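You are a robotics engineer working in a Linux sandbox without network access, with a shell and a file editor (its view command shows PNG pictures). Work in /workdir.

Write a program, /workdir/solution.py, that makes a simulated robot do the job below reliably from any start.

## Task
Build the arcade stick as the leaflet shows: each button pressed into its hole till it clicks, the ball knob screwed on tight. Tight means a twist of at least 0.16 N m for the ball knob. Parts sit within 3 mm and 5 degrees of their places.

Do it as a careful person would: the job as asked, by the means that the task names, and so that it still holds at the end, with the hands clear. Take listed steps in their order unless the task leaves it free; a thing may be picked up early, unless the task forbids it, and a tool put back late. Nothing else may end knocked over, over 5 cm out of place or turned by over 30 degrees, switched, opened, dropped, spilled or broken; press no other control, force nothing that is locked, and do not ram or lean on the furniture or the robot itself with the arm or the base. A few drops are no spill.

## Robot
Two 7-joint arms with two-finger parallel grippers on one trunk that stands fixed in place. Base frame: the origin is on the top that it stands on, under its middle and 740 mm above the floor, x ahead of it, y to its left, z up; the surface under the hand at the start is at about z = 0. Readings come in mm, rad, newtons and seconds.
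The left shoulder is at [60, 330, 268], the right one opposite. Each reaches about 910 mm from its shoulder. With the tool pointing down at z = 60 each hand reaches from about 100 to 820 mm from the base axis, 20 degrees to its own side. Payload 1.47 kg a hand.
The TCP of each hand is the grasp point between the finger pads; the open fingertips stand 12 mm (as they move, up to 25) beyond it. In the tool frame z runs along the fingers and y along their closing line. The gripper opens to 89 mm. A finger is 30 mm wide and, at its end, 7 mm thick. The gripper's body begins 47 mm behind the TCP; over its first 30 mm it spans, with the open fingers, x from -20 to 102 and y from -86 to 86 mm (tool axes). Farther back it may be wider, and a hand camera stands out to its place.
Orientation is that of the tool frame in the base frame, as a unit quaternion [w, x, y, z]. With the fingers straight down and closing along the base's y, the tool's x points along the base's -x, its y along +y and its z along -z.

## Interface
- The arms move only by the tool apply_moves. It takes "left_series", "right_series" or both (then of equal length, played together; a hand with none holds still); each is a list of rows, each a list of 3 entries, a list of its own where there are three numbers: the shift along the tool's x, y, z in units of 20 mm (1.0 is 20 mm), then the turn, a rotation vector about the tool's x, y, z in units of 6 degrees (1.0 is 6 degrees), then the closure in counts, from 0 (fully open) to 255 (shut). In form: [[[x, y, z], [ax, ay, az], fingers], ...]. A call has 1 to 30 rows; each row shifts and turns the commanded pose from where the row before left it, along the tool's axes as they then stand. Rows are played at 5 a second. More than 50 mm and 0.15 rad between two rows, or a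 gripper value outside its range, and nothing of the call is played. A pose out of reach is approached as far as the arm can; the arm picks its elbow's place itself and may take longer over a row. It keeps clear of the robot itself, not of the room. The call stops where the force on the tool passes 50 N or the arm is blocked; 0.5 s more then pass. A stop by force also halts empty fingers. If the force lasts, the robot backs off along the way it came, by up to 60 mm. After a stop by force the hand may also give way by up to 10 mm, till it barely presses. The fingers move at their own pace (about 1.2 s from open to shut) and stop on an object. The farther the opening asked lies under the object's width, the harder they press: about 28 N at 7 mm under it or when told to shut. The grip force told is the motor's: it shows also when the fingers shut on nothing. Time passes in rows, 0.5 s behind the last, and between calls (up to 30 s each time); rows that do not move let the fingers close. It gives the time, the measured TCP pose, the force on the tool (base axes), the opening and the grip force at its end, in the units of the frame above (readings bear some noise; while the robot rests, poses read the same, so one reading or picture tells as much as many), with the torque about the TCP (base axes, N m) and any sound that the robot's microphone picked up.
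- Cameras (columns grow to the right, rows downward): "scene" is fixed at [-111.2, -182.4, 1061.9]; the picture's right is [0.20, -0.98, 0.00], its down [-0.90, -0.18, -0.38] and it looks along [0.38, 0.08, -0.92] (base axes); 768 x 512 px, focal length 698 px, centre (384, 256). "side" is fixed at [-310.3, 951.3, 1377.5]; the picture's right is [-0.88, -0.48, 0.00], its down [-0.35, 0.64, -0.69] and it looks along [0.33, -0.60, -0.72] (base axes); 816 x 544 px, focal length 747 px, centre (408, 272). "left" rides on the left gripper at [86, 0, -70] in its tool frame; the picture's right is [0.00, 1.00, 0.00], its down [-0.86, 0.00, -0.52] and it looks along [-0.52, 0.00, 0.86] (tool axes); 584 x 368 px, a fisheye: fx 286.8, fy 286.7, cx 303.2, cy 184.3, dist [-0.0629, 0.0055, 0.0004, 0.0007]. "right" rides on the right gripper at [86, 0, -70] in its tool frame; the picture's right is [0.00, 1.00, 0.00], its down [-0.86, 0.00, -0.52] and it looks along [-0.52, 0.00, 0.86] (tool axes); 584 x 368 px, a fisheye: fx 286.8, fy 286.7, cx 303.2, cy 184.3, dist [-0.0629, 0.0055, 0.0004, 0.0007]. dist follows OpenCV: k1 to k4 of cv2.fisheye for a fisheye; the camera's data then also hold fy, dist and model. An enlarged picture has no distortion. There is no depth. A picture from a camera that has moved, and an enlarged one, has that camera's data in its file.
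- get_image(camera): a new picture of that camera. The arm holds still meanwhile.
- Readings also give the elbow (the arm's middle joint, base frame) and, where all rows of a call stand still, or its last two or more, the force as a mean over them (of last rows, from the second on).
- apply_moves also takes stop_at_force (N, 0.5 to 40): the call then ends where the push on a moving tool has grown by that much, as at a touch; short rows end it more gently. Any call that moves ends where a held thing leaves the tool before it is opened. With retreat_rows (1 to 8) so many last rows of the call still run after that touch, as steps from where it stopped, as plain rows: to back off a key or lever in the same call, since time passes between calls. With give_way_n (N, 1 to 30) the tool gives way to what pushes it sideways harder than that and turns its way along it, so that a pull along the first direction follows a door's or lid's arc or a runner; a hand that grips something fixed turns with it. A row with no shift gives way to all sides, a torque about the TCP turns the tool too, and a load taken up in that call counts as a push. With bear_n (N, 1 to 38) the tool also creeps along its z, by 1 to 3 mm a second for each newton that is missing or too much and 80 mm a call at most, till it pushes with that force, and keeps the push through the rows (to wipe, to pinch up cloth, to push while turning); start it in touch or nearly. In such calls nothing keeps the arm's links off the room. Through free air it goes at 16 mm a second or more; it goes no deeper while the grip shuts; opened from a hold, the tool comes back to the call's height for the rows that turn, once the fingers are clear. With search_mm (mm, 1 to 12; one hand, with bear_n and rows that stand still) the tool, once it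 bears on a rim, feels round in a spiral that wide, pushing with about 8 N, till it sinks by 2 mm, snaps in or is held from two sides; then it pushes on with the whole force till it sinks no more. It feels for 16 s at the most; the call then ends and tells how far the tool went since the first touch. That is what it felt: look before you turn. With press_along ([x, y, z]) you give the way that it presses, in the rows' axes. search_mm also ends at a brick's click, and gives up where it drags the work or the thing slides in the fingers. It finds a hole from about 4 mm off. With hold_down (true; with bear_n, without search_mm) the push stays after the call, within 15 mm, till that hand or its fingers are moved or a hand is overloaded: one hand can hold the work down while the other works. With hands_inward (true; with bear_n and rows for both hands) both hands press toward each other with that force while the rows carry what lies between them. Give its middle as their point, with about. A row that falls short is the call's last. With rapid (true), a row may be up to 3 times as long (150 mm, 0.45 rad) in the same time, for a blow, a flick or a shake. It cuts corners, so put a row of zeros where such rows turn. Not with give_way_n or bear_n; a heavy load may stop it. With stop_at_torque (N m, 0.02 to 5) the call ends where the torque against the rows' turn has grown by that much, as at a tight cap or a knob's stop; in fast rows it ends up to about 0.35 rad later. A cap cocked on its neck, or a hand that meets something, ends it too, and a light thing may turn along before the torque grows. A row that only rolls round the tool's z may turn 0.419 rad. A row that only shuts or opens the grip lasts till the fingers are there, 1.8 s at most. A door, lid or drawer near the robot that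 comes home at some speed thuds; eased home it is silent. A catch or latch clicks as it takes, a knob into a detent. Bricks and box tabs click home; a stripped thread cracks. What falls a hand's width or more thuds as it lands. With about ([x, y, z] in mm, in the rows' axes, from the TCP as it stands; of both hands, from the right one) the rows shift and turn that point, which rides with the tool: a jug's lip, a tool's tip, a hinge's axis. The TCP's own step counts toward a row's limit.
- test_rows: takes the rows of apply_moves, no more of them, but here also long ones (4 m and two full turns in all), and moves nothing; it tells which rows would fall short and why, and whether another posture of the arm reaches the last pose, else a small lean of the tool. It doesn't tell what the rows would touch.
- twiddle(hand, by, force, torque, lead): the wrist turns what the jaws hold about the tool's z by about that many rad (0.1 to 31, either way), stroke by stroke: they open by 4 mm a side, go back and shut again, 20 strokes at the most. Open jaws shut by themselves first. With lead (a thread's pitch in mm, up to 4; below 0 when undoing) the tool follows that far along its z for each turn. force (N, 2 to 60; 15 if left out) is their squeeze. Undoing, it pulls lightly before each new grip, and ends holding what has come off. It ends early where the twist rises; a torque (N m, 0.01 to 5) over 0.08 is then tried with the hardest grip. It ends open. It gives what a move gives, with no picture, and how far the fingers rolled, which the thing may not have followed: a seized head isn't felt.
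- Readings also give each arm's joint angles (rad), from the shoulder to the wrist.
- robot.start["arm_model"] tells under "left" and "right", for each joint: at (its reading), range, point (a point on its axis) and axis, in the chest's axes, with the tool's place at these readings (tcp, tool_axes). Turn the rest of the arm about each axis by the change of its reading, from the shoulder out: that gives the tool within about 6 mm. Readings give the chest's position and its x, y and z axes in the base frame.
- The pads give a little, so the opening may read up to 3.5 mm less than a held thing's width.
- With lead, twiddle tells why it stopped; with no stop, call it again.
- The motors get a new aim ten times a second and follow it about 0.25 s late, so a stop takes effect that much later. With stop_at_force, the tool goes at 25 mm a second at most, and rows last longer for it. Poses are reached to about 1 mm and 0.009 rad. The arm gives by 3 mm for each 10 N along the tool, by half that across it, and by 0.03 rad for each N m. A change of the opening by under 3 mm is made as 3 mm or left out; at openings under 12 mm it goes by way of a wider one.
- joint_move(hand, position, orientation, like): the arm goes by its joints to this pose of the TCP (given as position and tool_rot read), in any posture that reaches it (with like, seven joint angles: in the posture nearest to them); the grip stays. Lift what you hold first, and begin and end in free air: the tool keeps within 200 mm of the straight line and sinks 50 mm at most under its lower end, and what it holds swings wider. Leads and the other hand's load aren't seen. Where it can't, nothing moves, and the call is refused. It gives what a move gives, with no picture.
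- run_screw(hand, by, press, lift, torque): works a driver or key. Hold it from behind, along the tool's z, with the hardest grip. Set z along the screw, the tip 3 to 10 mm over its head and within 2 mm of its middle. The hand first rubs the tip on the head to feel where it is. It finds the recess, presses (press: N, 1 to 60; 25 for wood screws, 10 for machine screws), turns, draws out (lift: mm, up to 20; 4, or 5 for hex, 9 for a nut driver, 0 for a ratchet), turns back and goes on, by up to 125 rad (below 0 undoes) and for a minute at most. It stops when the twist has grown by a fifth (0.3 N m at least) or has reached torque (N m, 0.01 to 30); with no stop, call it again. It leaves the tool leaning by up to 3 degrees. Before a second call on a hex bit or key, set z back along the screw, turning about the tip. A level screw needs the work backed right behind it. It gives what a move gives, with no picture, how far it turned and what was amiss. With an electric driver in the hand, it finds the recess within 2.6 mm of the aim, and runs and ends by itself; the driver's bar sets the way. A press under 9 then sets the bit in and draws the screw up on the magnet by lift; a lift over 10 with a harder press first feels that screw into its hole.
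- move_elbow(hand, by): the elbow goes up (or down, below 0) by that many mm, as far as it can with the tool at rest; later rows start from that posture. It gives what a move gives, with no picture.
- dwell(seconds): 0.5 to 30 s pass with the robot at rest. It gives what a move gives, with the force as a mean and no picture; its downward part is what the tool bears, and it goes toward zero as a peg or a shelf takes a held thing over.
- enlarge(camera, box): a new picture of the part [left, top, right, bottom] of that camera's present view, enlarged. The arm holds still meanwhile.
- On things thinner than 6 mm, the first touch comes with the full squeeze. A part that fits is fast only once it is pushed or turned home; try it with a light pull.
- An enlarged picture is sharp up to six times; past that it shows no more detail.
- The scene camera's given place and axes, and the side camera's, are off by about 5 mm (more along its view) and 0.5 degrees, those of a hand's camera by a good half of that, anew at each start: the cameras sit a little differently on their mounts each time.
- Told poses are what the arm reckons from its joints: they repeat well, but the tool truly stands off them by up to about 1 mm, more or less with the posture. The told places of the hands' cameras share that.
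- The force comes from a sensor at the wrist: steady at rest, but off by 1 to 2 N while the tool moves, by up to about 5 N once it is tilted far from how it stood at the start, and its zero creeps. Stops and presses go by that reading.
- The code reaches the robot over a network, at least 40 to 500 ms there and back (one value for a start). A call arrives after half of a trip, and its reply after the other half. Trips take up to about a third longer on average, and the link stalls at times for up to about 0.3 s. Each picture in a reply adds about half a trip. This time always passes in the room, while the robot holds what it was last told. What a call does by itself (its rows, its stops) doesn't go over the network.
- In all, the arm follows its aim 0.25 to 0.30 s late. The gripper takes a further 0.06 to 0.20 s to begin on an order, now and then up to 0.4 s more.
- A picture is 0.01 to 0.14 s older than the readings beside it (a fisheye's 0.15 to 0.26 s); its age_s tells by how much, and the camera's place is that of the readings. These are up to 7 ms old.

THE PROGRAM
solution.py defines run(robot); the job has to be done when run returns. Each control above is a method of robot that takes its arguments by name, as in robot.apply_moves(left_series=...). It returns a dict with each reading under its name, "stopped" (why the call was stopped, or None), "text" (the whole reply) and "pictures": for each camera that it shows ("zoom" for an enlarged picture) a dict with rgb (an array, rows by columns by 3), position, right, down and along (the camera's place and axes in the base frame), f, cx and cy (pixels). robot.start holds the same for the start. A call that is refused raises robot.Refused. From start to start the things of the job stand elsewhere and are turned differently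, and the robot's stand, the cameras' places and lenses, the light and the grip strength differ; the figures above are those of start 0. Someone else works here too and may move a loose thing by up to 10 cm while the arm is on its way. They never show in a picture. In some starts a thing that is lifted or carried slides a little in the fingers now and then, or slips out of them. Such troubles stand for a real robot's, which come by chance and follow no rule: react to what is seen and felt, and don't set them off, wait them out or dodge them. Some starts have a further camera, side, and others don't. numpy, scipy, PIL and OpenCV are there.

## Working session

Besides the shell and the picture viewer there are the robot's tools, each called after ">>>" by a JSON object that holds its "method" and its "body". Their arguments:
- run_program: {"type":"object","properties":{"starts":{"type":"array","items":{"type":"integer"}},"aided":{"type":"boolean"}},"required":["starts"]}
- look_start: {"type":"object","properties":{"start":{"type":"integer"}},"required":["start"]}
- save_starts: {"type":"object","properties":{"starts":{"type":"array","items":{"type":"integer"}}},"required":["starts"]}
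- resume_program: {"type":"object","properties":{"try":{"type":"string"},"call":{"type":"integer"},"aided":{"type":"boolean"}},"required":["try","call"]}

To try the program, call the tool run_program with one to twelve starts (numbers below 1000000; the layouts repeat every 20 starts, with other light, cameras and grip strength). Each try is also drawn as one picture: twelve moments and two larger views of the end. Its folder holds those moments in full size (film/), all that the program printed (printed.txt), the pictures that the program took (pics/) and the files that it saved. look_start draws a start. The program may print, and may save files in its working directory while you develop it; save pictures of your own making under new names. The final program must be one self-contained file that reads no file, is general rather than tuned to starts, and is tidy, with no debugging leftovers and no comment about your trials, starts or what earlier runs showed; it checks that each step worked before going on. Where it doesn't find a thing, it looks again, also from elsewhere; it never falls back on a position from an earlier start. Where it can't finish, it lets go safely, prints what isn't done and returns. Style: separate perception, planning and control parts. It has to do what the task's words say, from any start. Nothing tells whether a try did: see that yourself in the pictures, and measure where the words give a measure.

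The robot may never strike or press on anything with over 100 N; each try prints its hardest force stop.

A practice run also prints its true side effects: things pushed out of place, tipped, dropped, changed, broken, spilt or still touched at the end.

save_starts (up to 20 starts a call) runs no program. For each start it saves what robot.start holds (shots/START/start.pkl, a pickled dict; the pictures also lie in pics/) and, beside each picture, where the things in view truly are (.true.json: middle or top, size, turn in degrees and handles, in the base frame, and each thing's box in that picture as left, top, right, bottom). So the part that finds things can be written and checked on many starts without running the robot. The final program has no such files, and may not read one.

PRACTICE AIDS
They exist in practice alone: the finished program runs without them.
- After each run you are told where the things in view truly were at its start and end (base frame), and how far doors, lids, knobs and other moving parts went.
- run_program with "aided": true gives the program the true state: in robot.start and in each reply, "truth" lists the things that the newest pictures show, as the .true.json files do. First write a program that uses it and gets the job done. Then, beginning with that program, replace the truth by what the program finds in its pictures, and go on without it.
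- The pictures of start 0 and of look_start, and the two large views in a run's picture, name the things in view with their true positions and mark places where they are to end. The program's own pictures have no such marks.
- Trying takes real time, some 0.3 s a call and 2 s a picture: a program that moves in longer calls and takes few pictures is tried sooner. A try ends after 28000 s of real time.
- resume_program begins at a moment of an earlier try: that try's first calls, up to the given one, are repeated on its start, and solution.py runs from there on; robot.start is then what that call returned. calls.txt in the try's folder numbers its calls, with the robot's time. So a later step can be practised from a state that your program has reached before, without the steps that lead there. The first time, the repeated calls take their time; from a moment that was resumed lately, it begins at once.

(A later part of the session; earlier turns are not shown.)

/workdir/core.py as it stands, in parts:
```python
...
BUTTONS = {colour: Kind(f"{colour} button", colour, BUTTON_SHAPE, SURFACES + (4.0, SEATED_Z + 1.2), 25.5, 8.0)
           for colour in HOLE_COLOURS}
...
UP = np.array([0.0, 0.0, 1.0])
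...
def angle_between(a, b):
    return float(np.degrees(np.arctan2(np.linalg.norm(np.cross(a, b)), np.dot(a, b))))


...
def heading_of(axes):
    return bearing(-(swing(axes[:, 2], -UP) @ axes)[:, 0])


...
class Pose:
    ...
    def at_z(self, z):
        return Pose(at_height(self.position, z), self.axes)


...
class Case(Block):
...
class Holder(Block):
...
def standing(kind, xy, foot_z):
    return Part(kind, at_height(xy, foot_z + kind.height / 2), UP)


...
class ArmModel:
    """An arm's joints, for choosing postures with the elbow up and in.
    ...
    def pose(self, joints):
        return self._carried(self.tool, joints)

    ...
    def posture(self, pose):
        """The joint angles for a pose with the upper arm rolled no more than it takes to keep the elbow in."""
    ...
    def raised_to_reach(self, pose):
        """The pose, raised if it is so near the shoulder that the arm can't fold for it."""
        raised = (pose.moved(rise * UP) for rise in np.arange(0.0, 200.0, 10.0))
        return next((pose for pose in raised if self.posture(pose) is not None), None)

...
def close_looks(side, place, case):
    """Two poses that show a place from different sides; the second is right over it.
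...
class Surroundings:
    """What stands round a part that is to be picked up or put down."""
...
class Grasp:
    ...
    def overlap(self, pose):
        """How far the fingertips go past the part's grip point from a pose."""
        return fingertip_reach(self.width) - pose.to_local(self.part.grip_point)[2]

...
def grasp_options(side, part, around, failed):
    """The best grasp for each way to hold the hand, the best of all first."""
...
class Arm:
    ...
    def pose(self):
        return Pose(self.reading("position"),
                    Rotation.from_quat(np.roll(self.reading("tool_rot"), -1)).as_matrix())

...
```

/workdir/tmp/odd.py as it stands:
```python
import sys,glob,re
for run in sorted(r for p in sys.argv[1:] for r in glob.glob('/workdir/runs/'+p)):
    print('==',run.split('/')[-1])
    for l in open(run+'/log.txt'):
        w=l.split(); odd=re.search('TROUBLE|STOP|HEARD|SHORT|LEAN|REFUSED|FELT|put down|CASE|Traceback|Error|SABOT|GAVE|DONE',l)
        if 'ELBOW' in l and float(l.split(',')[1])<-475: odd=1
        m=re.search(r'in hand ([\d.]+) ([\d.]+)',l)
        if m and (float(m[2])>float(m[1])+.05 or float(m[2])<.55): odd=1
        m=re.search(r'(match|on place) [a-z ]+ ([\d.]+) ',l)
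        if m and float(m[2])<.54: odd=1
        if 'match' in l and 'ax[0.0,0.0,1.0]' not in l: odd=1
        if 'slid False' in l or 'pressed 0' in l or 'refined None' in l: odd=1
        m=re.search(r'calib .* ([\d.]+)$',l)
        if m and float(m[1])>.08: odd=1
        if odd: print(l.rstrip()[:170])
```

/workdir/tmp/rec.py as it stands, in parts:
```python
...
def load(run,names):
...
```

>>> {"method": "run_program", "body": {"starts": [42,44,47,48,49,51,53,54,55,56,57,58]}}

```text
start 42: the program ran to its end; ended at 1266 s after 641 calls; force stops 0; side effects: none; picture: runs/033_start42/film.png
truly, at the start (base frame, mm): shaft sleeve middle [338.0, 281.0, 33.0], turned -90.0 degrees; dust washer middle [338.0, 217.0, 29.0], turned -90.0 degrees; green arcade button middle [216.0, 276.0, 20.0], turned -90.0 degrees; red arcade button middle [216.0, 214.0, 20.0], turned -90.0 degrees; yellow arcade button middle [267.0, 354.0, 16.0], turned 114.0 degrees; blue arcade button middle [275.0, 276.0, 20.0], turned 142.0 degrees; yellow arcade button middle [215.0, -209.0, 20.0], turned -90.0 degrees; blue arcade button middle [215.0, -271.0, 20.0], turned -90.0 degrees; red arcade button middle [273.0, -209.0, 20.0], turned -90.0 degrees; green arcade button middle [254.0, -360.0, 16.0], turned -58.0 degrees; ball knob middle [337.0, -240.0, 37.0], turned -90.0 degrees; teal t-shirt middle [530.0, 134.0, 46.0], its own corners (two of the hem, then the upper outer ends) [[629.0, 91.0, 2.0], [597.0, 110.0, 2.0], [627.0, 173.0, 31.0], [626.0, 160.0, 4.0]], the middle of its top edge [472.0, 155.0, 79.0], 13% lying open; arcade stick leaflet middle [527.0, -292.0, 133.0], turned -97.0 degrees; arcade stick case middle [282.0, 10.0, 45.0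], turned -90.0 degrees; sleeve holder middle [278.0, 245.0, 16.0], turned -90.0 degrees; ball holder middle [277.0, -240.0, 14.0], turned -90.0 degrees
truly, at the end (base frame, mm): shaft sleeve middle [282.0, 98.0, 65.0], turned -90.0 degrees; dust washer middle [281.0, 98.0, 53.0], turned -90.0 degrees; green arcade button middle [311.0, -66.0, 44.0], turned -135.0 degrees; red arcade button middle [297.0, 10.0, 44.0], turned -102.0 degrees; yellow arcade button middle [272.0, -27.0, 44.0], turned 69.0 degrees; blue arcade button middle [265.0, -105.0, 44.0], turned 144.0 degrees; yellow arcade button middle [311.0, -27.0, 44.0], turned -90.0 degrees; blue arcade button middle [304.0, -105.0, 44.0], turned -45.0 degrees; red arcade button middle [258.0, 10.0, 44.0], turned -45.0 degrees; green arcade button middle [272.0, -66.0, 44.0], turned -63.0 degrees; ball knob middle [281.0, 98.0, 97.0], turned -89.0 degrees; green jack plug middle [217.0, 498.0, 7.0], turned -101.0 degrees; green lead middle [344.0, 520.0, 3.0]; green jack plug middle [217.0, 542.0, 7.0], turned -111.0 degrees; arcade stick leaflet middle [527.0, -292.0, 133.0], turned -97.0 degrees; sleeve holder middle [277.0, 245.0, 16.0], turned -90.0 degrees
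The arcade stick is built.

start 44: the program ran to its end; ended at 1133 s after 607 calls; force stops 0; side effects: none; picture: runs/033_start44/film.png
truly, at the start (base frame, mm): shaft sleeve middle [337.0, 346.0, 33.0], turned -90.0 degrees; dust washer middle [337.0, 282.0, 29.0], turned -90.0 degrees; green arcade button middle [215.0, 341.0, 20.0], turned -90.0 degrees; red arcade button middle [215.0, 279.0, 20.0], turned -90.0 degrees; yellow arcade button middle [271.0, 399.0, 16.0], turned -88.0 degrees; blue arcade button middle [274.0, 341.0, 20.0], turned 87.0 degrees; yellow arcade button middle [215.0, -159.0, 20.0], turned -90.0 degrees; blue arcade button middle [246.0, -310.0, 16.0], turned 23.0 degrees; red arcade button middle [273.0, -159.0, 20.0], turned -90.0 degrees; green arcade button middle [273.0, -221.0, 20.0], turned -90.0 degrees; ball knob middle [337.0, -190.0, 37.0], turned -90.0 degrees; arcade stick leaflet middle [520.0, -185.0, 133.0], turned -89.0 degrees; teal t-shirt middle [530.0, 184.0, 46.0], its own corners (two of the hem, then the upper outer ends) [[629.0, 141.0, 2.0], [597.0, 160.0, 2.0], [627.0, 223.0, 31.0], [626.0, 210.0, 4.0]], the middle of its top edge [472.0, 205.0, 79.0], 13% lying open; sleeve holder middle [277.0, 310.0, 16.0], turned -90.0 degrees; arcade stick case middle [282.0, 60.0, 45.0], turned -90.0 degrees; green lead middle [344.0, 570.0, 3.0]
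truly, at the end (base frame, mm): shaft sleeve middle [282.0, 148.0, 65.0], turned -89.0 degrees; dust washer middle [283.0, 149.0, 53.0], turned -90.0 degrees; green arcade button middle [311.0, -16.0, 44.0], turned -152.0 degrees; red arcade button middle [297.0, 60.0, 44.0], turned -148.0 degrees; yellow arcade button middle [272.0, 23.0, 44.0], turned -85.0 degrees; blue arcade button middle [265.0, -55.0, 44.0], turned 74.0 degrees; yellow arcade button middle [311.0, 23.0, 44.0], turned -91.0 degrees; blue arcade button middle [304.0, -55.0, 44.0], turned 81.0 degrees; red arcade button middle [258.0, 60.0, 44.0], turned -44.0 degrees; green arcade button middle [272.0, -16.0, 44.0], turned -90.0 degrees; ball knob middle [282.0, 148.0, 97.0], turned 81.0 degrees; sleeve holder middle [277.0, 310.0, 16.0], turned -90.0 degrees; blue jack plug middle [217.0, -523.0, 7.0], turned 94.0 degrees; blue lead middle [344.0, -545.0, 3.0]; green jack plug middle [217.0, 548.0, 7.0], turned -101.0 degrees; blue jack plug middle [217.0, -567.0, 7.0], turned -94.0 degrees
The arcade stick is built.

start 47: the program ran to its end; ended at 1141 s after 600 calls; force stops 0; side effects: none; picture: runs/033_start47/film.png
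truly, at the start (base frame, mm): shaft sleeve middle [337.0, 196.0, 33.0], turned -90.0 degrees; dust washer middle [337.0, 132.0, 29.0], turned -90.0 degrees; green arcade button middle [215.0, 191.0, 20.0], turned -90.0 degrees; red arcade button middle [215.0, 129.0, 20.0], turned -90.0 degrees; yellow arcade button middle [273.0, 191.0, 20.0], turned -90.0 degrees; blue arcade button middle [273.0, 129.0, 20.0], turned -90.0 degrees; yellow arcade button middle [215.0, -309.0, 20.0], turned -90.0 degrees; blue arcade button middle [297.0, -450.0, 16.0], turned 83.0 degrees; red arcade button middle [273.0, -309.0, 20.0], turned -90.0 degrees; green arcade button middle [238.0, -424.0, 16.0], turned 37.0 degrees; ball knob middle [337.0, -340.0, 37.0], turned -90.0 degrees; teal t-shirt middle [530.0, 34.0, 46.0], its own corners (two of the hem, then the upper outer ends) [[629.0, -9.0, 2.0], [597.0, 10.0, 2.0], [627.0, 73.0, 31.0], [626.0, 60.0, 4.0]], the middle of its top edge [472.0, 55.0, 79.0], 13% lying open; arcade stick leaflet middle [555.0, -304.0, 133.0], turned -99.0 degrees; ball holder middle [277.0, -340.0, 14.0], turned -90.0 degrees; arcade stick case middle [282.0, -90.0, 45.0], turned -90.0 degrees; sleeve holder middle [277.0, 160.0, 16.0], turned -90.0 degrees
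truly, at the end (base frame, mm): shaft sleeve middle [282.0, -2.0, 65.0], turned -90.0 degrees; dust washer middle [281.0, -1.0, 53.0], turned -90.0 degrees; green arcade button middle [311.0, -166.0, 44.0], turned -98.0 degrees; red arcade button middle [297.0, -90.0, 44.0], turned -45.0 degrees; yellow arcade button middle [272.0, -127.0, 44.0], turned -43.0 degrees; blue arcade button middle [265.0, -205.0, 44.0], turned -90.0 degrees; yellow arcade button middle [311.0, -127.0, 44.0], turned -45.0 degrees; blue arcade button middle [304.0, -205.0, 44.0], turned 80.0 degrees; red arcade button middle [258.0, -90.0, 44.0], turned -45.0 degrees; green arcade button middle [272.0, -166.0, 44.0], turned 135.0 degrees; ball knob middle [282.0, -2.0, 97.0], turned -89.0 degrees; green lead middle [344.0, 420.0, 3.0]; ball holder middle [277.0, -340.0, 14.0], turned -90.0 degrees; yellow lead middle [344.0, 490.0, 3.0]; yellow jack plug middle [217.0, 512.0, 7.0], turned -96.0 degrees; red jack plug middle [217.0, 538.0, 7.0], turned -95.0 degrees
The arcade stick is built.

start 48: the program ran to its end; ended at 1090 s after 618 calls; force stops 0; side effects: none; picture: runs/033_start48/film.png
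truly, at the start (base frame, mm): shaft sleeve middle [337.0, 296.0, 33.0], turned -90.0 degrees; dust washer middle [337.0, 232.0, 29.0], turned -90.0 degrees; green arcade button middle [215.0, 291.0, 20.0], turned -90.0 degrees; red arcade button middle [215.0, 229.0, 20.0], turned -90.0 degrees; yellow arcade button middle [273.0, 291.0, 20.0], turned -90.0 degrees; blue arcade button middle [262.0, 355.0, 16.0], turned 174.0 degrees; yellow arcade button middle [219.0, -202.0, 20.0], turned -94.0 degrees; blue arcade button middle [215.0, -264.0, 20.0], turned -94.0 degrees; red arcade button middle [277.0, -207.0, 20.0], turned -94.0 degrees; green arcade button middle [224.0, -356.0, 16.0], turned 29.0 degrees; ball knob middle [339.0, -242.0, 37.0], turned -94.0 degrees; arcade stick leaflet middle [552.0, -216.0, 133.0], turned -94.0 degrees; ball holder middle [279.0, -238.0, 14.0], turned -94.0 degrees; arcade stick case middle [282.0, 10.0, 45.0], turned -90.0 degrees; sleeve holder middle [277.0, 260.0, 16.0], turned -90.0 degrees; teal t-shirt middle [530.0, 134.0, 46.0], its own corners (two of the hem, then the upper outer ends) [[629.0, 91.0, 2.0], [597.0, 110.0, 2.0], [627.0, 173.0, 31.0], [626.0, 160.0, 4.0]], the middle of its top edge [472.0, 155.0, 79.0], 13% lying open
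truly, at the end (base frame, mm): shaft sleeve middle [283.0, 98.0, 65.0], turned -90.0 degrees; dust washer middle [283.0, 97.0, 53.0], turned -90.0 degrees; green arcade button middle [311.0, -66.0, 44.0], turned -166.0 degrees; red arcade button middle [297.0, 10.0, 44.0], turned -120.0 degrees; yellow arcade button middle [272.0, -27.0, 44.0], turned -90.0 degrees; blue arcade button middle [265.0, -105.0, 44.0], turned 117.0 degrees; yellow arcade button middle [311.0, -27.0, 44.0], turned -79.0 degrees; blue arcade button middle [304.0, -105.0, 44.0], turned -47.0 degrees; red arcade button middle [258.0, 10.0, 44.0], turned -47.0 degrees; green arcade button middle [272.0, -66.0, 44.0], turned 101.0 degrees; ball knob middle [282.0, 98.0, 97.0], turned -92.0 degrees; green jack plug middle [217.0, 498.0, 7.0], turned -101.0 degrees; green lead middle [344.0, 520.0, 3.0]; sleeve holder middle [278.0, 260.0, 16.0], turned -90.0 degrees; green jack plug middle [217.0, 542.0, 7.0], turned -111.0 degrees; ball holder middle [279.0, -238.0, 14.0], turned -94.0 degrees
The arcade stick is built.

start 49: the program ran to its end; ended at 1173 s after 614 calls; force stops 0; side effects: none; picture: runs/033_start49/film.png
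truly, at the start (base frame, mm): shaft sleeve middle [337.0, 246.0, 33.0], turned -90.0 degrees; dust washer middle [337.0, 182.0, 29.0], turned -90.0 degrees; green arcade button middle [215.0, 241.0, 20.0], turned -90.0 degrees; red arcade button middle [215.0, 179.0, 20.0], turned -90.0 degrees; yellow arcade button middle [273.0, 241.0, 20.0], turned -90.0 degrees; blue arcade button middle [232.0, 295.0, 16.0], turned -120.0 degrees; yellow arcade button middle [223.0, -250.0, 20.0], turned -91.0 degrees; blue arcade button middle [256.0, -376.0, 16.0], turned -6.0 degrees; red arcade button middle [281.0, -250.0, 20.0], turned -91.0 degrees; green arcade button middle [281.0, -312.0, 20.0], turned -91.0 degrees; ball knob middle [345.0, -282.0, 37.0], turned -91.0 degrees; teal t-shirt middle [530.0, 84.0, 46.0], its own corners (two of the hem, then the upper outer ends) [[629.0, 41.0, 2.0], [597.0, 60.0, 2.0], [627.0, 123.0, 31.0], [626.0, 110.0, 4.0]], the middle of its top edge [472.0, 105.0, 79.0], 13% lying open; sleeve holder middle [277.0, 210.0, 16.0], turned -90.0 degrees; arcade stick case middle [282.0, -40.0, 45.0], turned -90.0 degrees; arcade stick leaflet middle [558.0, -306.0, 133.0], turned -96.0 degrees; ball holder middle [285.0, -281.0, 14.0], turned -91.0 degrees
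truly, at the end (base frame, mm): shaft sleeve middle [282.0, 48.0, 65.0], turned -90.0 degrees; dust washer middle [282.0, 47.0, 53.0], turned -90.0 degrees; green arcade button middle [311.0, -116.0, 44.0], turned -104.0 degrees; red arcade button middle [297.0, -40.0, 44.0], turned -90.0 degrees; yellow arcade button middle [272.0, -77.0, 44.0], turned -46.0 degrees; blue arcade button middle [265.0, -155.0, 44.0], turned -117.0 degrees; yellow arcade button middle [311.0, -77.0, 44.0], turned -45.0 degrees; blue arcade button middle [304.0, -155.0, 44.0], turned 99.0 degrees; red arcade button middle [258.0, -40.0, 44.0], turned -45.0 degrees; green arcade button middle [272.0, -116.0, 44.0], turned -91.0 degrees; ball knob middle [282.0, 48.0, 97.0], turned 91.0 degrees; green lead middle [344.0, 470.0, 3.0]; green jack plug middle [217.0, 448.0, 7.0], turned -101.0 degrees; green jack plug middle [217.0, 492.0, 7.0], turned -111.0 degrees; ball holder middle [285.0, -281.0, 14.0], turned -90.0 degrees; yellow jack plug middle [217.0, 518.0, 7.0], turned -114.0 degrees
The arcade stick is built.

start 51: the program ran to its end; ended at 1175 s after 625 calls; force stops 0; side effects: none; picture: runs/033_start51/film.png
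truly, at the start (base frame, mm): shaft sleeve middle [344.0, 329.0, 33.0], turned -94.0 degrees; dust washer middle [340.0, 265.0, 29.0], turned -94.0 degrees; green arcade button middle [222.0, 332.0, 20.0], turned -94.0 degrees; red arcade button middle [218.0, 270.0, 20.0], turned -94.0 degrees; yellow arcade button middle [280.0, 328.0, 20.0], turned -94.0 degrees; blue arcade button middle [280.0, 397.0, 16.0], turned -135.0 degrees; yellow arcade button middle [215.0, -159.0, 20.0], turned -90.0 degrees; blue arcade button middle [215.0, -221.0, 20.0], turned -90.0 degrees; red arcade button middle [273.0, -159.0, 20.0], turned -90.0 degrees; green arcade button middle [258.0, -311.0, 16.0], turned 41.0 degrees; ball knob middle [337.0, -190.0, 37.0], turned -90.0 degrees; arcade stick leaflet middle [551.0, -156.0, 133.0], turned -79.0 degrees; ball holder middle [277.0, -190.0, 14.0], turned -90.0 degrees; arcade stick case middle [282.0, 60.0, 45.0], turned -90.0 degrees; teal t-shirt middle [530.0, 184.0, 46.0], its own corners (two of the hem, then the upper outer ends) [[629.0, 141.0, 2.0], [597.0, 160.0, 2.0], [627.0, 223.0, 31.0], [626.0, 210.0, 4.0]], the middle of its top edge [472.0, 205.0, 79.0], 13% lying open; green lead middle [344.0, 570.0, 3.0]
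truly, at the end (base frame, mm): shaft sleeve middle [281.0, 148.0, 65.0], turned -90.0 degrees; dust washer middle [281.0, 148.0, 53.0], turned -89.0 degrees; green arcade button middle [311.0, -16.0, 44.0], turned 173.0 degrees; red arcade button middle [297.0, 60.0, 44.0], turned -137.0 degrees; yellow arcade button middle [272.0, 23.0, 44.0], turned -98.0 degrees; blue arcade button middle [265.0, -55.0, 44.0], turned -135.0 degrees; yellow arcade button middle [311.0, 23.0, 44.0], turned -90.0 degrees; blue arcade button middle [304.0, -55.0, 44.0], turned -76.0 degrees; red arcade button middle [258.0, 60.0, 44.0], turned -44.0 degrees; green arcade button middle [272.0, -16.0, 44.0], turned 71.0 degrees; ball knob middle [281.0, 148.0, 97.0], turned 81.0 degrees; sleeve holder middle [281.0, 297.0, 16.0], turned -94.0 degrees; blue jack plug middle [217.0, -523.0, 7.0], turned 94.0 degrees; blue lead middle [344.0, -545.0, 3.0]; green jack plug middle [217.0, 548.0, 7.0], turned -101.0 degrees; green lead middle [344.0, 570.0, 3.0]
The arcade stick is built.

start 53: the program ran to its end; ended at 1293 s after 611 calls; force stops 0; side effects: none; picture: runs/033_start53/film.png
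truly, at the start (base frame, mm): shaft sleeve middle [337.0, 296.0, 33.0], turned -90.0 degrees; dust washer middle [337.0, 232.0, 29.0], turned -90.0 degrees; green arcade button middle [215.0, 291.0, 20.0], turned -90.0 degrees; red arcade button middle [215.0, 229.0, 20.0], turned -90.0 degrees; yellow arcade button middle [273.0, 291.0, 20.0], turned -90.0 degrees; blue arcade button middle [273.0, 229.0, 20.0], turned -90.0 degrees; yellow arcade button middle [231.0, -360.0, 16.0], turned -172.0 degrees; blue arcade button middle [299.0, -344.0, 16.0], turned 71.0 degrees; red arcade button middle [286.0, -206.0, 20.0], turned -88.0 degrees; green arcade button middle [288.0, -268.0, 20.0], turned -88.0 degrees; ball knob middle [351.0, -236.0, 37.0], turned -88.0 degrees; arcade stick leaflet middle [542.0, -223.0, 133.0], turned -95.0 degrees; ball holder middle [291.0, -237.0, 14.0], turned -88.0 degrees; sleeve holder middle [277.0, 260.0, 16.0], turned -90.0 degrees; teal t-shirt middle [530.0, 134.0, 46.0], its own corners (two of the hem, then the upper outer ends) [[629.0, 91.0, 2.0], [597.0, 110.0, 2.0], [627.0, 173.0, 31.0], [626.0, 160.0, 4.0]], the middle of its top edge [472.0, 155.0, 79.0], 13% lying open; arcade stick case middle [282.0, 10.0, 45.0], turned -90.0 degrees
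truly, at the end (base frame, mm): shaft sleeve middle [282.0, 98.0, 65.0], turned -90.0 degrees; dust washer middle [282.0, 98.0, 53.0], turned -90.0 degrees; green arcade button middle [311.0, -66.0, 44.0], turned -117.0 degrees; red arcade button middle [297.0, 10.0, 44.0], turned -135.0 degrees; yellow arcade button middle [272.0, -27.0, 44.0], turned -135.0 degrees; blue arcade button middle [265.0, -105.0, 44.0], turned -90.0 degrees; yellow arcade button middle [311.0, -27.0, 44.0], turned -115.0 degrees; blue arcade button middle [304.0, -105.0, 44.0], turned 70.0 degrees; red arcade button middle [258.0, 10.0, 44.0], turned -88.0 degrees; green arcade button middle [272.0, -66.0, 44.0], turned -87.0 degrees; ball knob middle [282.0, 98.0, 97.0], turned 83.0 degrees; green jack plug middle [217.0, 498.0, 7.0], turned -101.0 degrees; green lead middle [344.0, 520.0, 3.0]; sleeve holder middle [277.0, 260.0, 16.0], turned -90.0 degrees; green jack plug middle [217.0, 542.0, 7.0], turned -111.0 degrees; ball holder middle [291.0, -237.0, 14.0], turned -88.0 degrees
The arcade stick is built.

start 54: the program ran to its end; ended at 1208 s after 606 calls; force stops 0; side effects: none; picture: runs/033_start54/film.png
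truly, at the start (base frame, mm): shaft sleeve middle [337.0, 296.0, 33.0], turned -90.0 degrees; dust washer middle [337.0, 232.0, 29.0], turned -90.0 degrees; green arcade button middle [215.0, 291.0, 20.0], turned -90.0 degrees; red arcade button middle [215.0, 229.0, 20.0], turned -90.0 degrees; yellow arcade button middle [273.0, 291.0, 20.0], turned -90.0 degrees; blue arcade button middle [273.0, 229.0, 20.0], turned -90.0 degrees; yellow arcade button middle [215.0, -209.0, 20.0], turned -90.0 degrees; blue arcade button middle [280.0, -367.0, 16.0], turned -83.0 degrees; red arcade button middle [273.0, -209.0, 20.0], turned -90.0 degrees; green arcade button middle [273.0, -271.0, 20.0], turned -90.0 degrees; ball knob middle [337.0, -240.0, 37.0], turned -90.0 degrees; arcade stick leaflet middle [556.0, -243.0, 133.0], turned -94.0 degrees; arcade stick case middle [282.0, 10.0, 45.0], turned -90.0 degrees; ball holder middle [277.0, -240.0, 14.0], turned -90.0 degrees; sleeve holder middle [277.0, 260.0, 16.0], turned -90.0 degrees; teal t-shirt middle [530.0, 134.0, 46.0], its own corners (two of the hem, then the upper outer ends) [[629.0, 91.0, 2.0], [597.0, 110.0, 2.0], [627.0, 173.0, 31.0], [626.0, 160.0, 4.0]], the middle of its top edge [472.0, 155.0, 79.0], 13% lying open
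truly, at the end (base frame, mm): shaft sleeve middle [282.0, 98.0, 65.0], turned -90.0 degrees; dust washer middle [283.0, 98.0, 53.0], turned -90.0 degrees; green arcade button middle [311.0, -66.0, 44.0], turned -126.0 degrees; red arcade button middle [297.0, 10.0, 44.0], turned -135.0 degrees; yellow arcade button middle [272.0, -27.0, 44.0], turned -135.0 degrees; blue arcade button middle [265.0, -105.0, 44.0], turned -98.0 degrees; yellow arcade button middle [311.0, -27.0, 44.0], turned -89.0 degrees; blue arcade button middle [304.0, -105.0, 44.0], turned -80.0 degrees; red arcade button middle [258.0, 10.0, 44.0], turned -45.0 degrees; green arcade button middle [272.0, -66.0, 44.0], turned -90.0 degrees; ball knob middle [282.0, 98.0, 97.0], turned -86.0 degrees; green jack plug middle [217.0, 498.0, 7.0], turned -101.0 degrees; green lead middle [344.0, 520.0, 3.0]; sleeve holder middle [277.0, 260.0, 16.0], turned -90.0 degrees; green jack plug middle [217.0, 542.0, 7.0], turned -111.0 degrees; ball holder middle [277.0, -240.0, 14.0], turned -90.0 degrees
The arcade stick is built.

start 55: the program ran to its end; ended at 1035 s after 604 calls; force stops 0; side effects: none; picture: runs/033_start55/film.png
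truly, at the start (base frame, mm): shaft sleeve middle [337.0, 396.0, 33.0], turned -90.0 degrees; dust washer middle [337.0, 332.0, 29.0], turned -90.0 degrees; green arcade button middle [215.0, 391.0, 20.0], turned -90.0 degrees; red arcade button middle [215.0, 329.0, 20.0], turned -90.0 degrees; yellow arcade button middle [273.0, 391.0, 20.0], turned -90.0 degrees; blue arcade button middle [273.0, 329.0, 20.0], turned -90.0 degrees; yellow arcade button middle [223.0, -101.0, 20.0], turned -91.0 degrees; blue arcade button middle [230.0, -271.0, 16.0], turned -22.0 degrees; red arcade button middle [281.0, -102.0, 20.0], turned -91.0 degrees; green arcade button middle [290.0, -251.0, 16.0], turned -158.0 degrees; ball knob middle [345.0, -134.0, 37.0], turned -91.0 degrees; arcade stick leaflet middle [581.0, -141.0, 133.0], turned -94.0 degrees; teal t-shirt middle [530.0, 234.0, 46.0], its own corners (two of the hem, then the upper outer ends) [[629.0, 191.0, 2.0], [597.0, 210.0, 2.0], [627.0, 273.0, 31.0], [626.0, 260.0, 4.0]], the middle of its top edge [472.0, 255.0, 79.0], 13% lying open; yellow jack plug middle [217.0, 712.0, 7.0], turned -96.0 degrees; red jack plug middle [217.0, 738.0, 7.0], turned -95.0 degrees; yellow jack plug middle [217.0, 668.0, 7.0], turned -114.0 degrees
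truly, at the end (base frame, mm): shaft sleeve middle [282.0, 198.0, 65.0], turned -90.0 degrees; dust washer middle [282.0, 199.0, 53.0], turned -90.0 degrees; green arcade button middle [311.0, 34.0, 44.0], turned -168.0 degrees; red arcade button middle [297.0, 110.0, 44.0], turned -148.0 degrees; yellow arcade button middle [272.0, 73.0, 44.0], turned -44.0 degrees; blue arcade button middle [265.0, -5.0, 44.0], turned -116.0 degrees; yellow arcade button middle [311.0, 73.0, 44.0], turned -91.0 degrees; blue arcade button middle [304.0, -5.0, 44.0], turned 10.0 degrees; red arcade button middle [258.0, 110.0, 44.0], turned -44.0 degrees; green arcade button middle [272.0, 34.0, 44.0], turned -144.0 degrees; ball knob middle [282.0, 198.0, 97.0], turned -90.0 degrees; sleeve holder middle [276.0, 360.0, 16.0], turned -90.0 degrees; blue lead middle [344.0, -495.0, 3.0]; blue jack plug middle [217.0, -473.0, 7.0], turned 94.0 degrees; blue jack plug middle [217.0, -517.0, 7.0], turned -94.0 degrees; green jack plug middle [217.0, 598.0, 7.0], turned -101.0 degrees
The arcade stick is built.

start 56: the program ran to its end; ended at 1059 s after 622 calls; force stops 0; side effects: none; picture: runs/033_start56/film.png
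truly, at the start (base frame, mm): shaft sleeve middle [339.0, 288.0, 33.0], turned -87.0 degrees; dust washer middle [342.0, 224.0, 29.0], turned -87.0 degrees; green arcade button middle [217.0, 276.0, 20.0], turned -87.0 degrees; red arcade button middle [221.0, 214.0, 20.0], turned -87.0 degrees; yellow arcade button middle [275.0, 279.0, 20.0], turned -87.0 degrees; blue arcade button middle [246.0, 349.0, 16.0], turned 166.0 degrees; yellow arcade button middle [282.0, -373.0, 16.0], turned 149.0 degrees; blue arcade button middle [215.0, -271.0, 20.0], turned -90.0 degrees; red arcade button middle [273.0, -209.0, 20.0], turned -90.0 degrees; green arcade button middle [273.0, -271.0, 20.0], turned -90.0 degrees; ball knob middle [337.0, -240.0, 37.0], turned -90.0 degrees; teal t-shirt middle [530.0, 134.0, 46.0], its own corners (two of the hem, then the upper outer ends) [[629.0, 91.0, 2.0], [597.0, 110.0, 2.0], [627.0, 173.0, 31.0], [626.0, 160.0, 4.0]], the middle of its top edge [472.0, 155.0, 79.0], 13% lying open; arcade stick case middle [282.0, 10.0, 45.0], turned -90.0 degrees; sleeve holder middle [281.0, 249.0, 16.0], turned -87.0 degrees; arcade stick leaflet middle [552.0, -234.0, 133.0], turned -84.0 degrees; ball holder middle [277.0, -240.0, 14.0], turned -90.0 degrees
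truly, at the end (base frame, mm): shaft sleeve middle [282.0, 98.0, 65.0], turned -85.0 degrees; dust washer middle [281.0, 98.0, 53.0], turned -91.0 degrees; green arcade button middle [311.0, -66.0, 44.0], turned -128.0 degrees; red arcade button middle [297.0, 10.0, 44.0], turned -83.0 degrees; yellow arcade button middle [272.0, -27.0, 44.0], turned -85.0 degrees; blue arcade button middle [265.0, -105.0, 44.0], turned 58.0 degrees; yellow arcade button middle [311.0, -27.0, 44.0], turned 154.0 degrees; blue arcade button middle [304.0, -105.0, 44.0], turned -45.0 degrees; red arcade button middle [258.0, 10.0, 44.0], turned -90.0 degrees; green arcade button middle [272.0, -66.0, 44.0], turned -90.0 degrees; ball knob middle [282.0, 98.0, 97.0], turned -90.0 degrees; green jack plug middle [217.0, 498.0, 7.0], turned -101.0 degrees; green lead middle [344.0, 520.0, 3.0]; green jack plug middle [217.0, 542.0, 7.0], turned -111.0 degrees; sleeve holder middle [279.0, 249.0, 16.0], turned -86.0 degrees; ball holder middle [276.0, -240.0, 14.0], turned -90.0 degrees
The arcade stick is built.

start 57: the program ran to its end; ended at 1033 s after 605 calls; force stops 0; side effects: none; picture: runs/033_start57/film.png
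truly, at the start (base frame, mm): shaft sleeve middle [337.0, 346.0, 33.0], turned -90.0 degrees; dust washer middle [337.0, 282.0, 29.0], turned -90.0 degrees; green arcade button middle [215.0, 341.0, 20.0], turned -90.0 degrees; red arcade button middle [215.0, 279.0, 20.0], turned -90.0 degrees; yellow arcade button middle [273.0, 341.0, 20.0], turned -90.0 degrees; blue arcade button middle [273.0, 279.0, 20.0], turned -90.0 degrees; yellow arcade button middle [215.0, -159.0, 20.0], turned -90.0 degrees; blue arcade button middle [279.0, -318.0, 16.0], turned -130.0 degrees; red arcade button middle [273.0, -159.0, 20.0], turned -90.0 degrees; green arcade button middle [273.0, -221.0, 20.0], turned -90.0 degrees; ball knob middle [337.0, -190.0, 37.0], turned -90.0 degrees; arcade stick leaflet middle [513.0, -180.0, 133.0], turned -87.0 degrees; green lead middle [344.0, 570.0, 3.0]; teal t-shirt middle [530.0, 184.0, 46.0], its own corners (two of the hem, then the upper outer ends) [[629.0, 141.0, 2.0], [597.0, 160.0, 2.0], [627.0, 223.0, 31.0], [626.0, 210.0, 4.0]], the middle of its top edge [472.0, 205.0, 79.0], 13% lying open; yellow lead middle [344.0, 640.0, 3.0]; arcade stick case middle [282.0, 60.0, 45.0], turned -90.0 degrees
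truly, at the end (base frame, mm): shaft sleeve middle [282.0, 148.0, 65.0], turned -90.0 degrees; dust washer middle [282.0, 148.0, 53.0], turned -90.0 degrees; green arcade button middle [311.0, -16.0, 44.0], turned -152.0 degrees; red arcade button middle [297.0, 60.0, 44.0], turned -180.0 degrees; yellow arcade button middle [272.0, 23.0, 44.0], turned -153.0 degrees; blue arcade button middle [265.0, -55.0, 44.0], turned -90.0 degrees; yellow arcade button middle [311.0, 23.0, 44.0], turned -90.0 degrees; blue arcade button middle [304.0, -55.0, 44.0], turned -134.0 degrees; red arcade button middle [258.0, 60.0, 44.0], turned -45.0 degrees; green arcade button middle [272.0, -16.0, 44.0], turned -90.0 degrees; ball knob middle [282.0, 148.0, 97.0], turned -90.0 degrees; sleeve holder middle [277.0, 310.0, 16.0], turned -90.0 degrees; blue jack plug middle [217.0, -523.0, 7.0], turned 94.0 degrees; blue lead middle [344.0, -545.0, 3.0]; green jack plug middle [217.0, 548.0, 7.0], turned -101.0 degrees; green lead middle [344.0, 570.0, 3.0]
The arcade stick is built.

start 58: the program ran to its end; ended at 1117 s after 619 calls; force stops 0; side effects: none; picture: runs/033_start58/film.png
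truly, at the start (base frame, mm): shaft sleeve middle [340.0, 300.0, 33.0], turned -88.0 degrees; dust washer middle [342.0, 236.0, 29.0], turned -88.0 degrees; green arcade button middle [218.0, 291.0, 20.0], turned -88.0 degrees; red arcade button middle [220.0, 229.0, 20.0], turned -88.0 degrees; yellow arcade button middle [276.0, 293.0, 20.0], turned -88.0 degrees; blue arcade button middle [278.0, 231.0, 20.0], turned -88.0 degrees; yellow arcade button middle [219.0, -203.0, 20.0], turned -90.0 degrees; blue arcade button middle [230.0, -362.0, 16.0], turned 106.0 degrees; red arcade button middle [277.0, -203.0, 20.0], turned -90.0 degrees; green arcade button middle [316.0, -373.0, 16.0], turned 74.0 degrees; ball knob middle [341.0, -234.0, 37.0], turned -90.0 degrees; arcade stick leaflet middle [541.0, -283.0, 133.0], turned -94.0 degrees; teal t-shirt middle [530.0, 134.0, 46.0], its own corners (two of the hem, then the upper outer ends) [[629.0, 91.0, 2.0], [597.0, 110.0, 2.0], [627.0, 173.0, 31.0], [626.0, 160.0, 4.0]], the middle of its top edge [472.0, 155.0, 79.0], 13% lying open; arcade stick case middle [282.0, 10.0, 45.0], turned -90.0 degrees; sleeve holder middle [281.0, 262.0, 16.0], turned -88.0 degrees; ball holder middle [281.0, -234.0, 14.0], turned -90.0 degrees
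truly, at the end (base frame, mm): shaft sleeve middle [282.0, 98.0, 65.0], turned -90.0 degrees; dust washer middle [282.0, 98.0, 53.0], turned -91.0 degrees; green arcade button middle [311.0, -66.0, 44.0], turned -150.0 degrees; red arcade button middle [297.0, 10.0, 44.0], turned -135.0 degrees; yellow arcade button middle [272.0, -27.0, 44.0], turned -56.0 degrees; blue arcade button middle [265.0, -105.0, 44.0], turned -87.0 degrees; yellow arcade button middle [311.0, -27.0, 44.0], turned -76.0 degrees; blue arcade button middle [304.0, -105.0, 44.0], turned -179.0 degrees; red arcade button middle [258.0, 10.0, 44.0], turned -45.0 degrees; green arcade button middle [272.0, -66.0, 44.0], turned 75.0 degrees; ball knob middle [282.0, 98.0, 97.0], turned -90.0 degrees; green lead middle [344.0, 520.0, 3.0]; sleeve holder middle [281.0, 262.0, 16.0], turned -88.0 degrees; ball holder middle [281.0, -234.0, 14.0], turned -90.0 degrees; arcade stick leaflet middle [541.0, -283.0, 133.0], turned -94.0 degrees; blue jack plug middle [217.0, -573.0, 7.0], turned 94.0 degrees
The arcade stick is built.
```

```bash
cd /workdir; python3 tmp/odd.py '033_*' | grep -v DONE | head -90
```

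```text
== 033_start42
#263 442s TROUBLE the fingers missed the green button
#279 464s on place green button 0.27 [0.4,2.4,-2.3]
== 033_start44
== 033_start47
== 033_start48
== 033_start49
== 033_start51
== 033_start53
== 033_start54
#68 107s in hand 0.41 0.68 [-0.7,0.7,4.45]
== 033_start55
#96 133s   REFUSED joint_move it found no way there; nothing moved
#166 235s in hand 0.54 0.63 [-0.9,0.5,2.75]
== 033_start56
== 033_start57
== 033_start58
```

View /workdir/runs/033_start55/film.png

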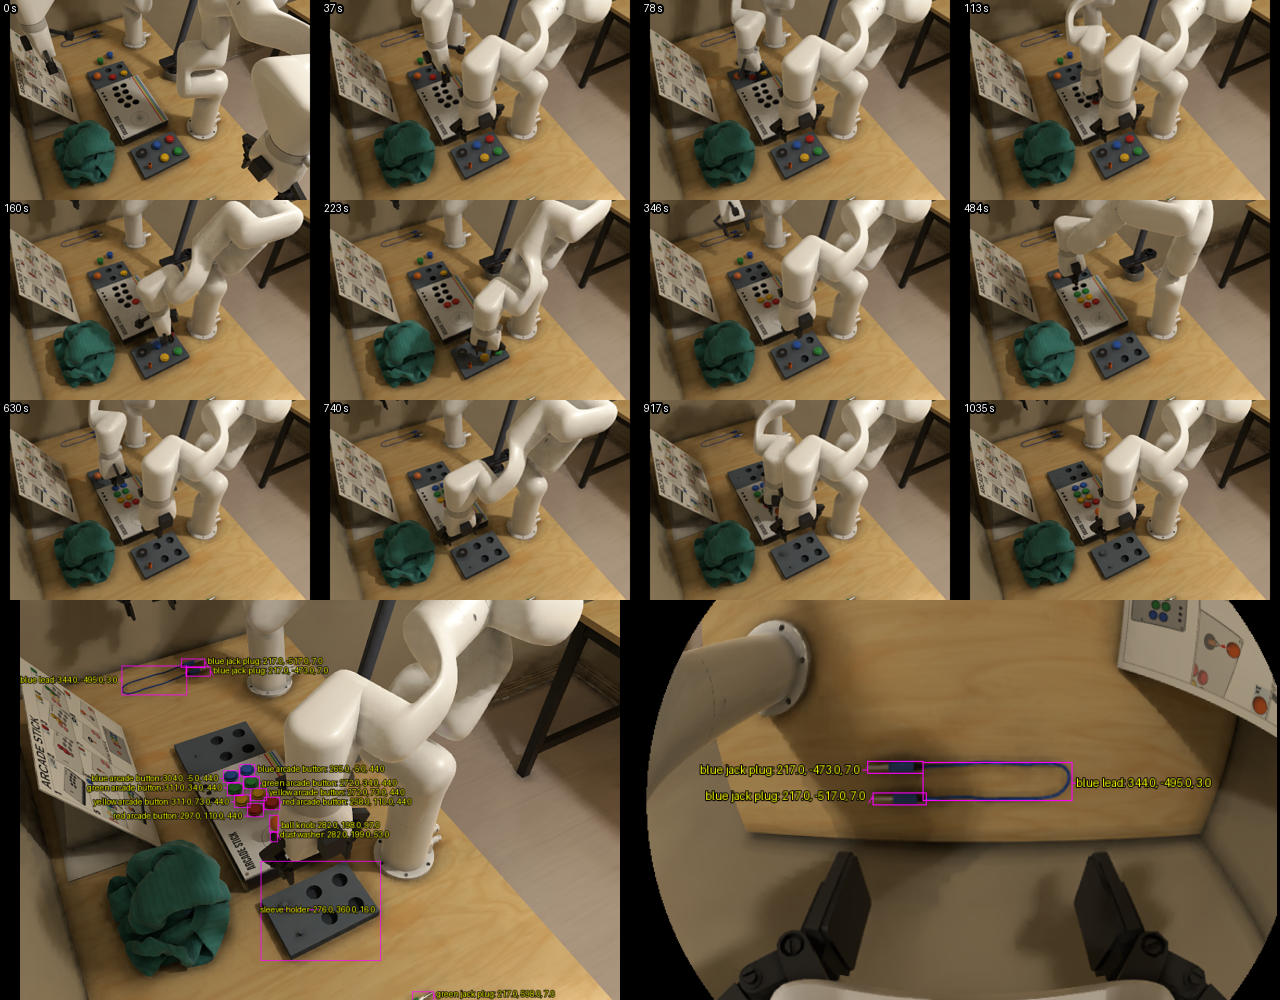

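```bash
cd /workdir; grep -n -B6 -A6 "REFUSED" runs/033_start55/log.txt | cut -c1-200; sed -n '92,100p' runs/033_start55/calls.txt | cut -c1-330; ls tmp/*.png | head -40; grep -h "in hand" runs/033_start54/log.txt | head -3
```

```text
7-#64 86s in hand 0.6 0.61 [-0.25,-0.95,1.4]
8-#70 96s lowered [0.7,-0.1,46.9] [-0.04,-1.66,1.48]
9-#71 97s slid True 43.4 [0.18,-0.29,0.03]
10-#81 108s on place red button 0.63 [0.5,-0.9,-0.1]
11-#86 118s pressed 1 [-3.45,-7.7,18.75] 0.52
12-#88 121s DONE red button
13:#96 133s   REFUSED joint_move it found no way there; nothing moved
14-#105 143s match red button 0.69 red button@[213.63,329.39,4.0]ax[0.0,0.0,1.0]
15-#108 152s grasp [217.48,327.17,48.8] 150.0 16.0 4.32 19.84
16-#112 158s gripped 33.2 [0.12,-0.17,-0.0] [-0.25,0.18,0.26]
17-#117 165s refined [0.16,0.38,0.0]
18-#118 165s in hand 0.67 0.67 [0.0,0.45,-0.7]
19-#124 175s lowered [-0.07,0.01,46.6] [0.17,0.16,-0.17]
92 127.2 s dwell
93 127.3 s get_image
94 131.5 s joint_move
95 132.6 s dwell
96 132.7 s enlarge
97 134.3 s joint_move
98 135.4 s dwell
99 135.5 s get_image
100 139.3 s joint_move
tmp/m1.png
tmp/m2.png
tmp/scenes0.png
tmp/scenes1.png
tmp/scenes2.png
tmp/scenes3.png
tmp/scenes4.png
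#68 107s in hand 0.41 0.68 [-0.7,0.7,4.45]
#123 200s in hand 0.7 0.7 [-1.4,-0.95,0.25]
#172 282s in hand 0.68 0.69 [-0.95,-0.7,-0.2]
```

```bash
cd /workdir; cat > tmp/v19.py <<'P'
import sys,pickle; sys.path.insert(0,'/workdir')
from core import *
np.set_printoptions(precision=2,suppress=True,linewidth=150)
st=pickle.load(open('/workdir/shots/15/start.pkl','rb'))
m=ArmModel(st,'left'); print(m.limits.T)
case=Case(np.array([282.,110.]),0.)
for place in ([213.6,329.4,26],[210,329.4,26],[207,325,26],[215,391,26]):
    for p in close_looks('left',np.array(place,float),case):
        g=m.raised_to_reach(p); print(g.position,m.posture(g))
P
python3 tmp/v19.py; grep -h REFUSED runs/0[2-3]*/log.txt | sed 's/^#[0-9]* [0-9]*s//' | sort | uniq -c; grep -l REFUSED runs/0[2-3]*/log.txt
```

```text
[[-3.01 -1.98 -3.01 -0.01 -3.01 -1.62 -3.01]
 [ 3.01  2.02  3.01  3.12  3.01  3.07  3.01]]
[298.6 329.4 145. ] [ 0.   -0.77  0.    2.92 -0.    0.99 -1.57]
[213.6 329.4 145. ] [ 0.   -1.34  0.    3.12 -0.    1.37 -1.57]
[295.  329.4 145. ] [ 0.   -0.79  0.    2.93 -0.    1.   -1.57]
[210.  329.4 155. ] [ 0.   -1.37  0.    3.09 -0.    1.41 -1.57]
[292. 325. 145.] [ 0.02 -0.81  0.    2.94 -0.    1.01 -1.55]
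[207. 325. 155.] [ 0.03 -1.39  0.    3.1  -0.    1.43 -1.54]
[300. 391. 145.] [-0.25 -0.72  0.    2.9  -0.    0.97 -1.82]
[215. 391. 145.] [-0.37 -1.24  0.    3.09 -0.    1.29 -1.95]
     32    REFUSED joint_move it found no way there; nothing moved
runs/021_start27/log.txt
runs/025_start0/log.txt
runs/025_start15/log.txt
runs/031_start1/log.txt
runs/031_start4/log.txt
runs/032_start4/log.txt
runs/033_start55/log.txt
```

```bash
cd /workdir; for f in 021_start27 031_start1 031_start4 032_start4; do echo == $f; grep -B1 -A2 REFUSED runs/$f/log.txt | cut -c1-170 | head -9; done
```

```text
== 021_start27
#548 866s DONE shaft sleeve
#551 870s   REFUSED joint_move it found no way there; nothing moved
#551 870s TROUBLE the arm has no way to a place
#560 884s on place dust washer 0.16 [2.4,2.4,17.95]
== 031_start1
#223 306s gripped 34.6 [-0.42,0.23,-0.01] [0.18,0.09,0.08]
#225 309s   REFUSED joint_move it found no way there; nothing moved
#228 312s put down [336.82,172.14,80.33] -0.0 30.0 117.16
#230 316s   touched at [-0.12,0.46,0.27]
--
#378 529s gripped 34.6 [-0.46,0.25,0.09] [0.31,-0.12,0.28]
#380 532s   REFUSED joint_move it found no way there; nothing moved
#383 536s put down [336.93,172.14,80.33] -0.0 30.0 119.3
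#385 540s   touched at [0.67,0.26,0.67]
== 031_start4
#226 338s gripped 34.4 [0.03,-0.48,-0.31] [-0.58,0.35,0.12]
#228 341s   REFUSED joint_move it found no way there; nothing moved
#231 344s put down [336.95,172.91,80.35] -0.0 30.0 117.83
#233 349s   touched at [-0.55,0.29,0.65]
== 032_start4
#133 200s gripped 34.0 [-0.53,-0.46,-0.5] [-0.31,0.19,-0.22]
#135 204s   REFUSED joint_move it found no way there; nothing moved
#138 208s put down [337.48,173.06,80.37] -0.0 30.0 120.15
#140 212s   touched at [0.02,-0.06,1.03]
```

```bash
cd /workdir; for f in runs/01[5-9]*/log.txt runs/02[0-4]*/log.txt runs/033*/log.txt; do if ! grep -q SABOT $f; then grep -B4 -A6 "fingers missed\|met something" $f | grep "match\|TROUBLE" | cut -c1-110 | sed "s|^|$(echo $f | cut -d/ -f2) |"; fi; done | head -50
```

```text
021_start24 #150 191s match yellow button 0.67 yellow button@[271.52,399.17,0.0]ax[0.0,0.0,1.0]
021_start24 #159 204s TROUBLE the fingers missed the yellow button
021_start24 #181 228s match yellow button 0.66 yellow button@[230.93,456.78,0.0]ax[0.0,0.0,1.0]
021_start27 #417 660s match blue button 0.64 blue button@[298.01,-449.95,0.0]ax[0.0,0.0,1.0]
021_start27 #423 671s TROUBLE the fingers missed the blue button
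021_start27 #448 706s match blue button 0.64 blue button@[236.22,-453.56,0.0]ax[0.0,0.0,1.0]
021_start29 #363 474s match blue button 0.71 blue button@[232.43,294.12,0.0]ax[0.0,0.0,1.0]
021_start29 #373 490s TROUBLE the fingers missed the blue button
021_start29 #395 515s match blue button 0.69 blue button@[263.2,371.12,0.0]ax[0.0,0.0,1.0]
033_start42 #253 420s match green button 0.63 green button@[253.5,-359.41,0.0]ax[0.0,0.0,1.0]
033_start42 #263 442s TROUBLE the fingers missed the green button
033_start42 #288 477s match green button 0.64 green button@[299.35,-336.67,0.0]ax[0.0,0.0,1.0]
```

```bash
cd /workdir; cat > tmp/v20.py <<'P'
import sys,pickle; sys.path.insert(0,'/workdir')
from core import *
np.set_printoptions(precision=1,suppress=True,linewidth=150)
st=pickle.load(open('/workdir/shots/2/start.pkl','rb'))
m=ArmModel(st,'right'); print(m.points)
case=Case(np.array([282.,10.]),0.)
around=Surroundings(case,[Holder(np.array([277.,-240.]),0.)],[])
for az in (0,-40,25):
  for d in (100,110,120,130,140,150,160):
    p=np.array([60,-330])+d*np.array([np.cos(np.radians(az)),np.sin(np.radians(az))])
    part=standing(BUTTONS['red'],p,0.)
    looks=[m.raised_to_reach(q) for q in close_looks('right',part.middle,case)]
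    g=next((g for g in grasp_options('right',part,around,[]) if m.posture(g.pose) is not None),None)
    print(az,d,p,[None if l is None else round(l.position[2]) for l in looks], g and (round(heading_of(g.pose.axes)),round(angle_between(g.pose.axes[:,2],-UP)),round(g.cost),round(g.overlap(g.pose),1), m.raised_to_reach(g.pose.at_z(145.)) and m.raised_to_reach(g.pose.at_z(145.)).position[2]))
P
time python3 tmp/v20.py
```

```text
[[  60.2 -329.9  268.1]
 [  60.2 -329.9  268.1]
 [  33.2 -350.2  559.2]
 [  78.7 -324.7  565.2]
 [ 381.9 -153.6  519.6]
 [ 381.9 -153.6  519.6]
 [ 448.  -116.   422.6]]
0 100 [ 160. -330.] [145, 175] None
0 110 [ 170. -330.] [145, 165] None
0 120 [ 180. -330.] [145, 165] (-180, 22, 46, np.float64(-0.4), np.float64(145.0))
0 130 [ 190. -330.] [145, 165] (150, 22, 36, np.float64(4.3), np.float64(145.0))
0 140 [ 200. -330.] [145, 155] (135, 22, 28, np.float64(4.3), np.float64(145.0))
0 150 [ 210. -330.] [145, 155] (120, 22, 27, np.float64(7.7), np.float64(145.0))
0 160 [ 220. -330.] [145, 145] (135, 16, 22, np.float64(4.4), np.float64(145.0))
-40 100 [ 136.6 -394.3] [145, 175] None
-40 110 [ 144.3 -400.7] [145, 165] None
-40 120 [ 151.9 -407.1] [145, 165] (165, 22, 26, np.float64(8.0), np.float64(145.0))
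-40 130 [ 159.6 -413.6] [145, 165] (-180, 22, 25, np.float64(8.0), np.float64(145.0))
-40 140 [ 167.2 -420. ] [145, 155] (-180, 22, 25, np.float64(8.0), np.float64(145.0))
-40 150 [ 174.9 -426.4] [145, 155] (165, 16, 20, np.float64(8.0), np.float64(145.0))
-40 160 [ 182.6 -432.8] [145, 145] (-180, 16, 19, np.float64(8.0), np.float64(145.0))
25 100 [ 150.6 -287.7] [145, 175] None
25 110 [ 159.7 -283.5] [145, 165] None
25 120 [ 168.8 -279.3] [145, 165] (-135, 22, 45, np.float64(-0.4), np.float64(145.0))
25 130 [ 177.8 -275.1] [145, 165] (-120, 22, 44, np.float64(-0.4), np.float64(145.0))
25 140 [ 186.9 -270.8] [145, 155] (-105, 22, 44, np.float64(0.5), np.float64(145.0))
25 150 [ 195.9 -266.6] [145, 155] (-135, 16, 34, np.float64(0.5), np.float64(145.0))
25 160 [ 205.  -262.4] [145, 145] (-120, 16, 33, np.float64(0.5), np.float64(145.0))
real	1m25.458s
user	1m24.036s
sys	0m0.104s
```

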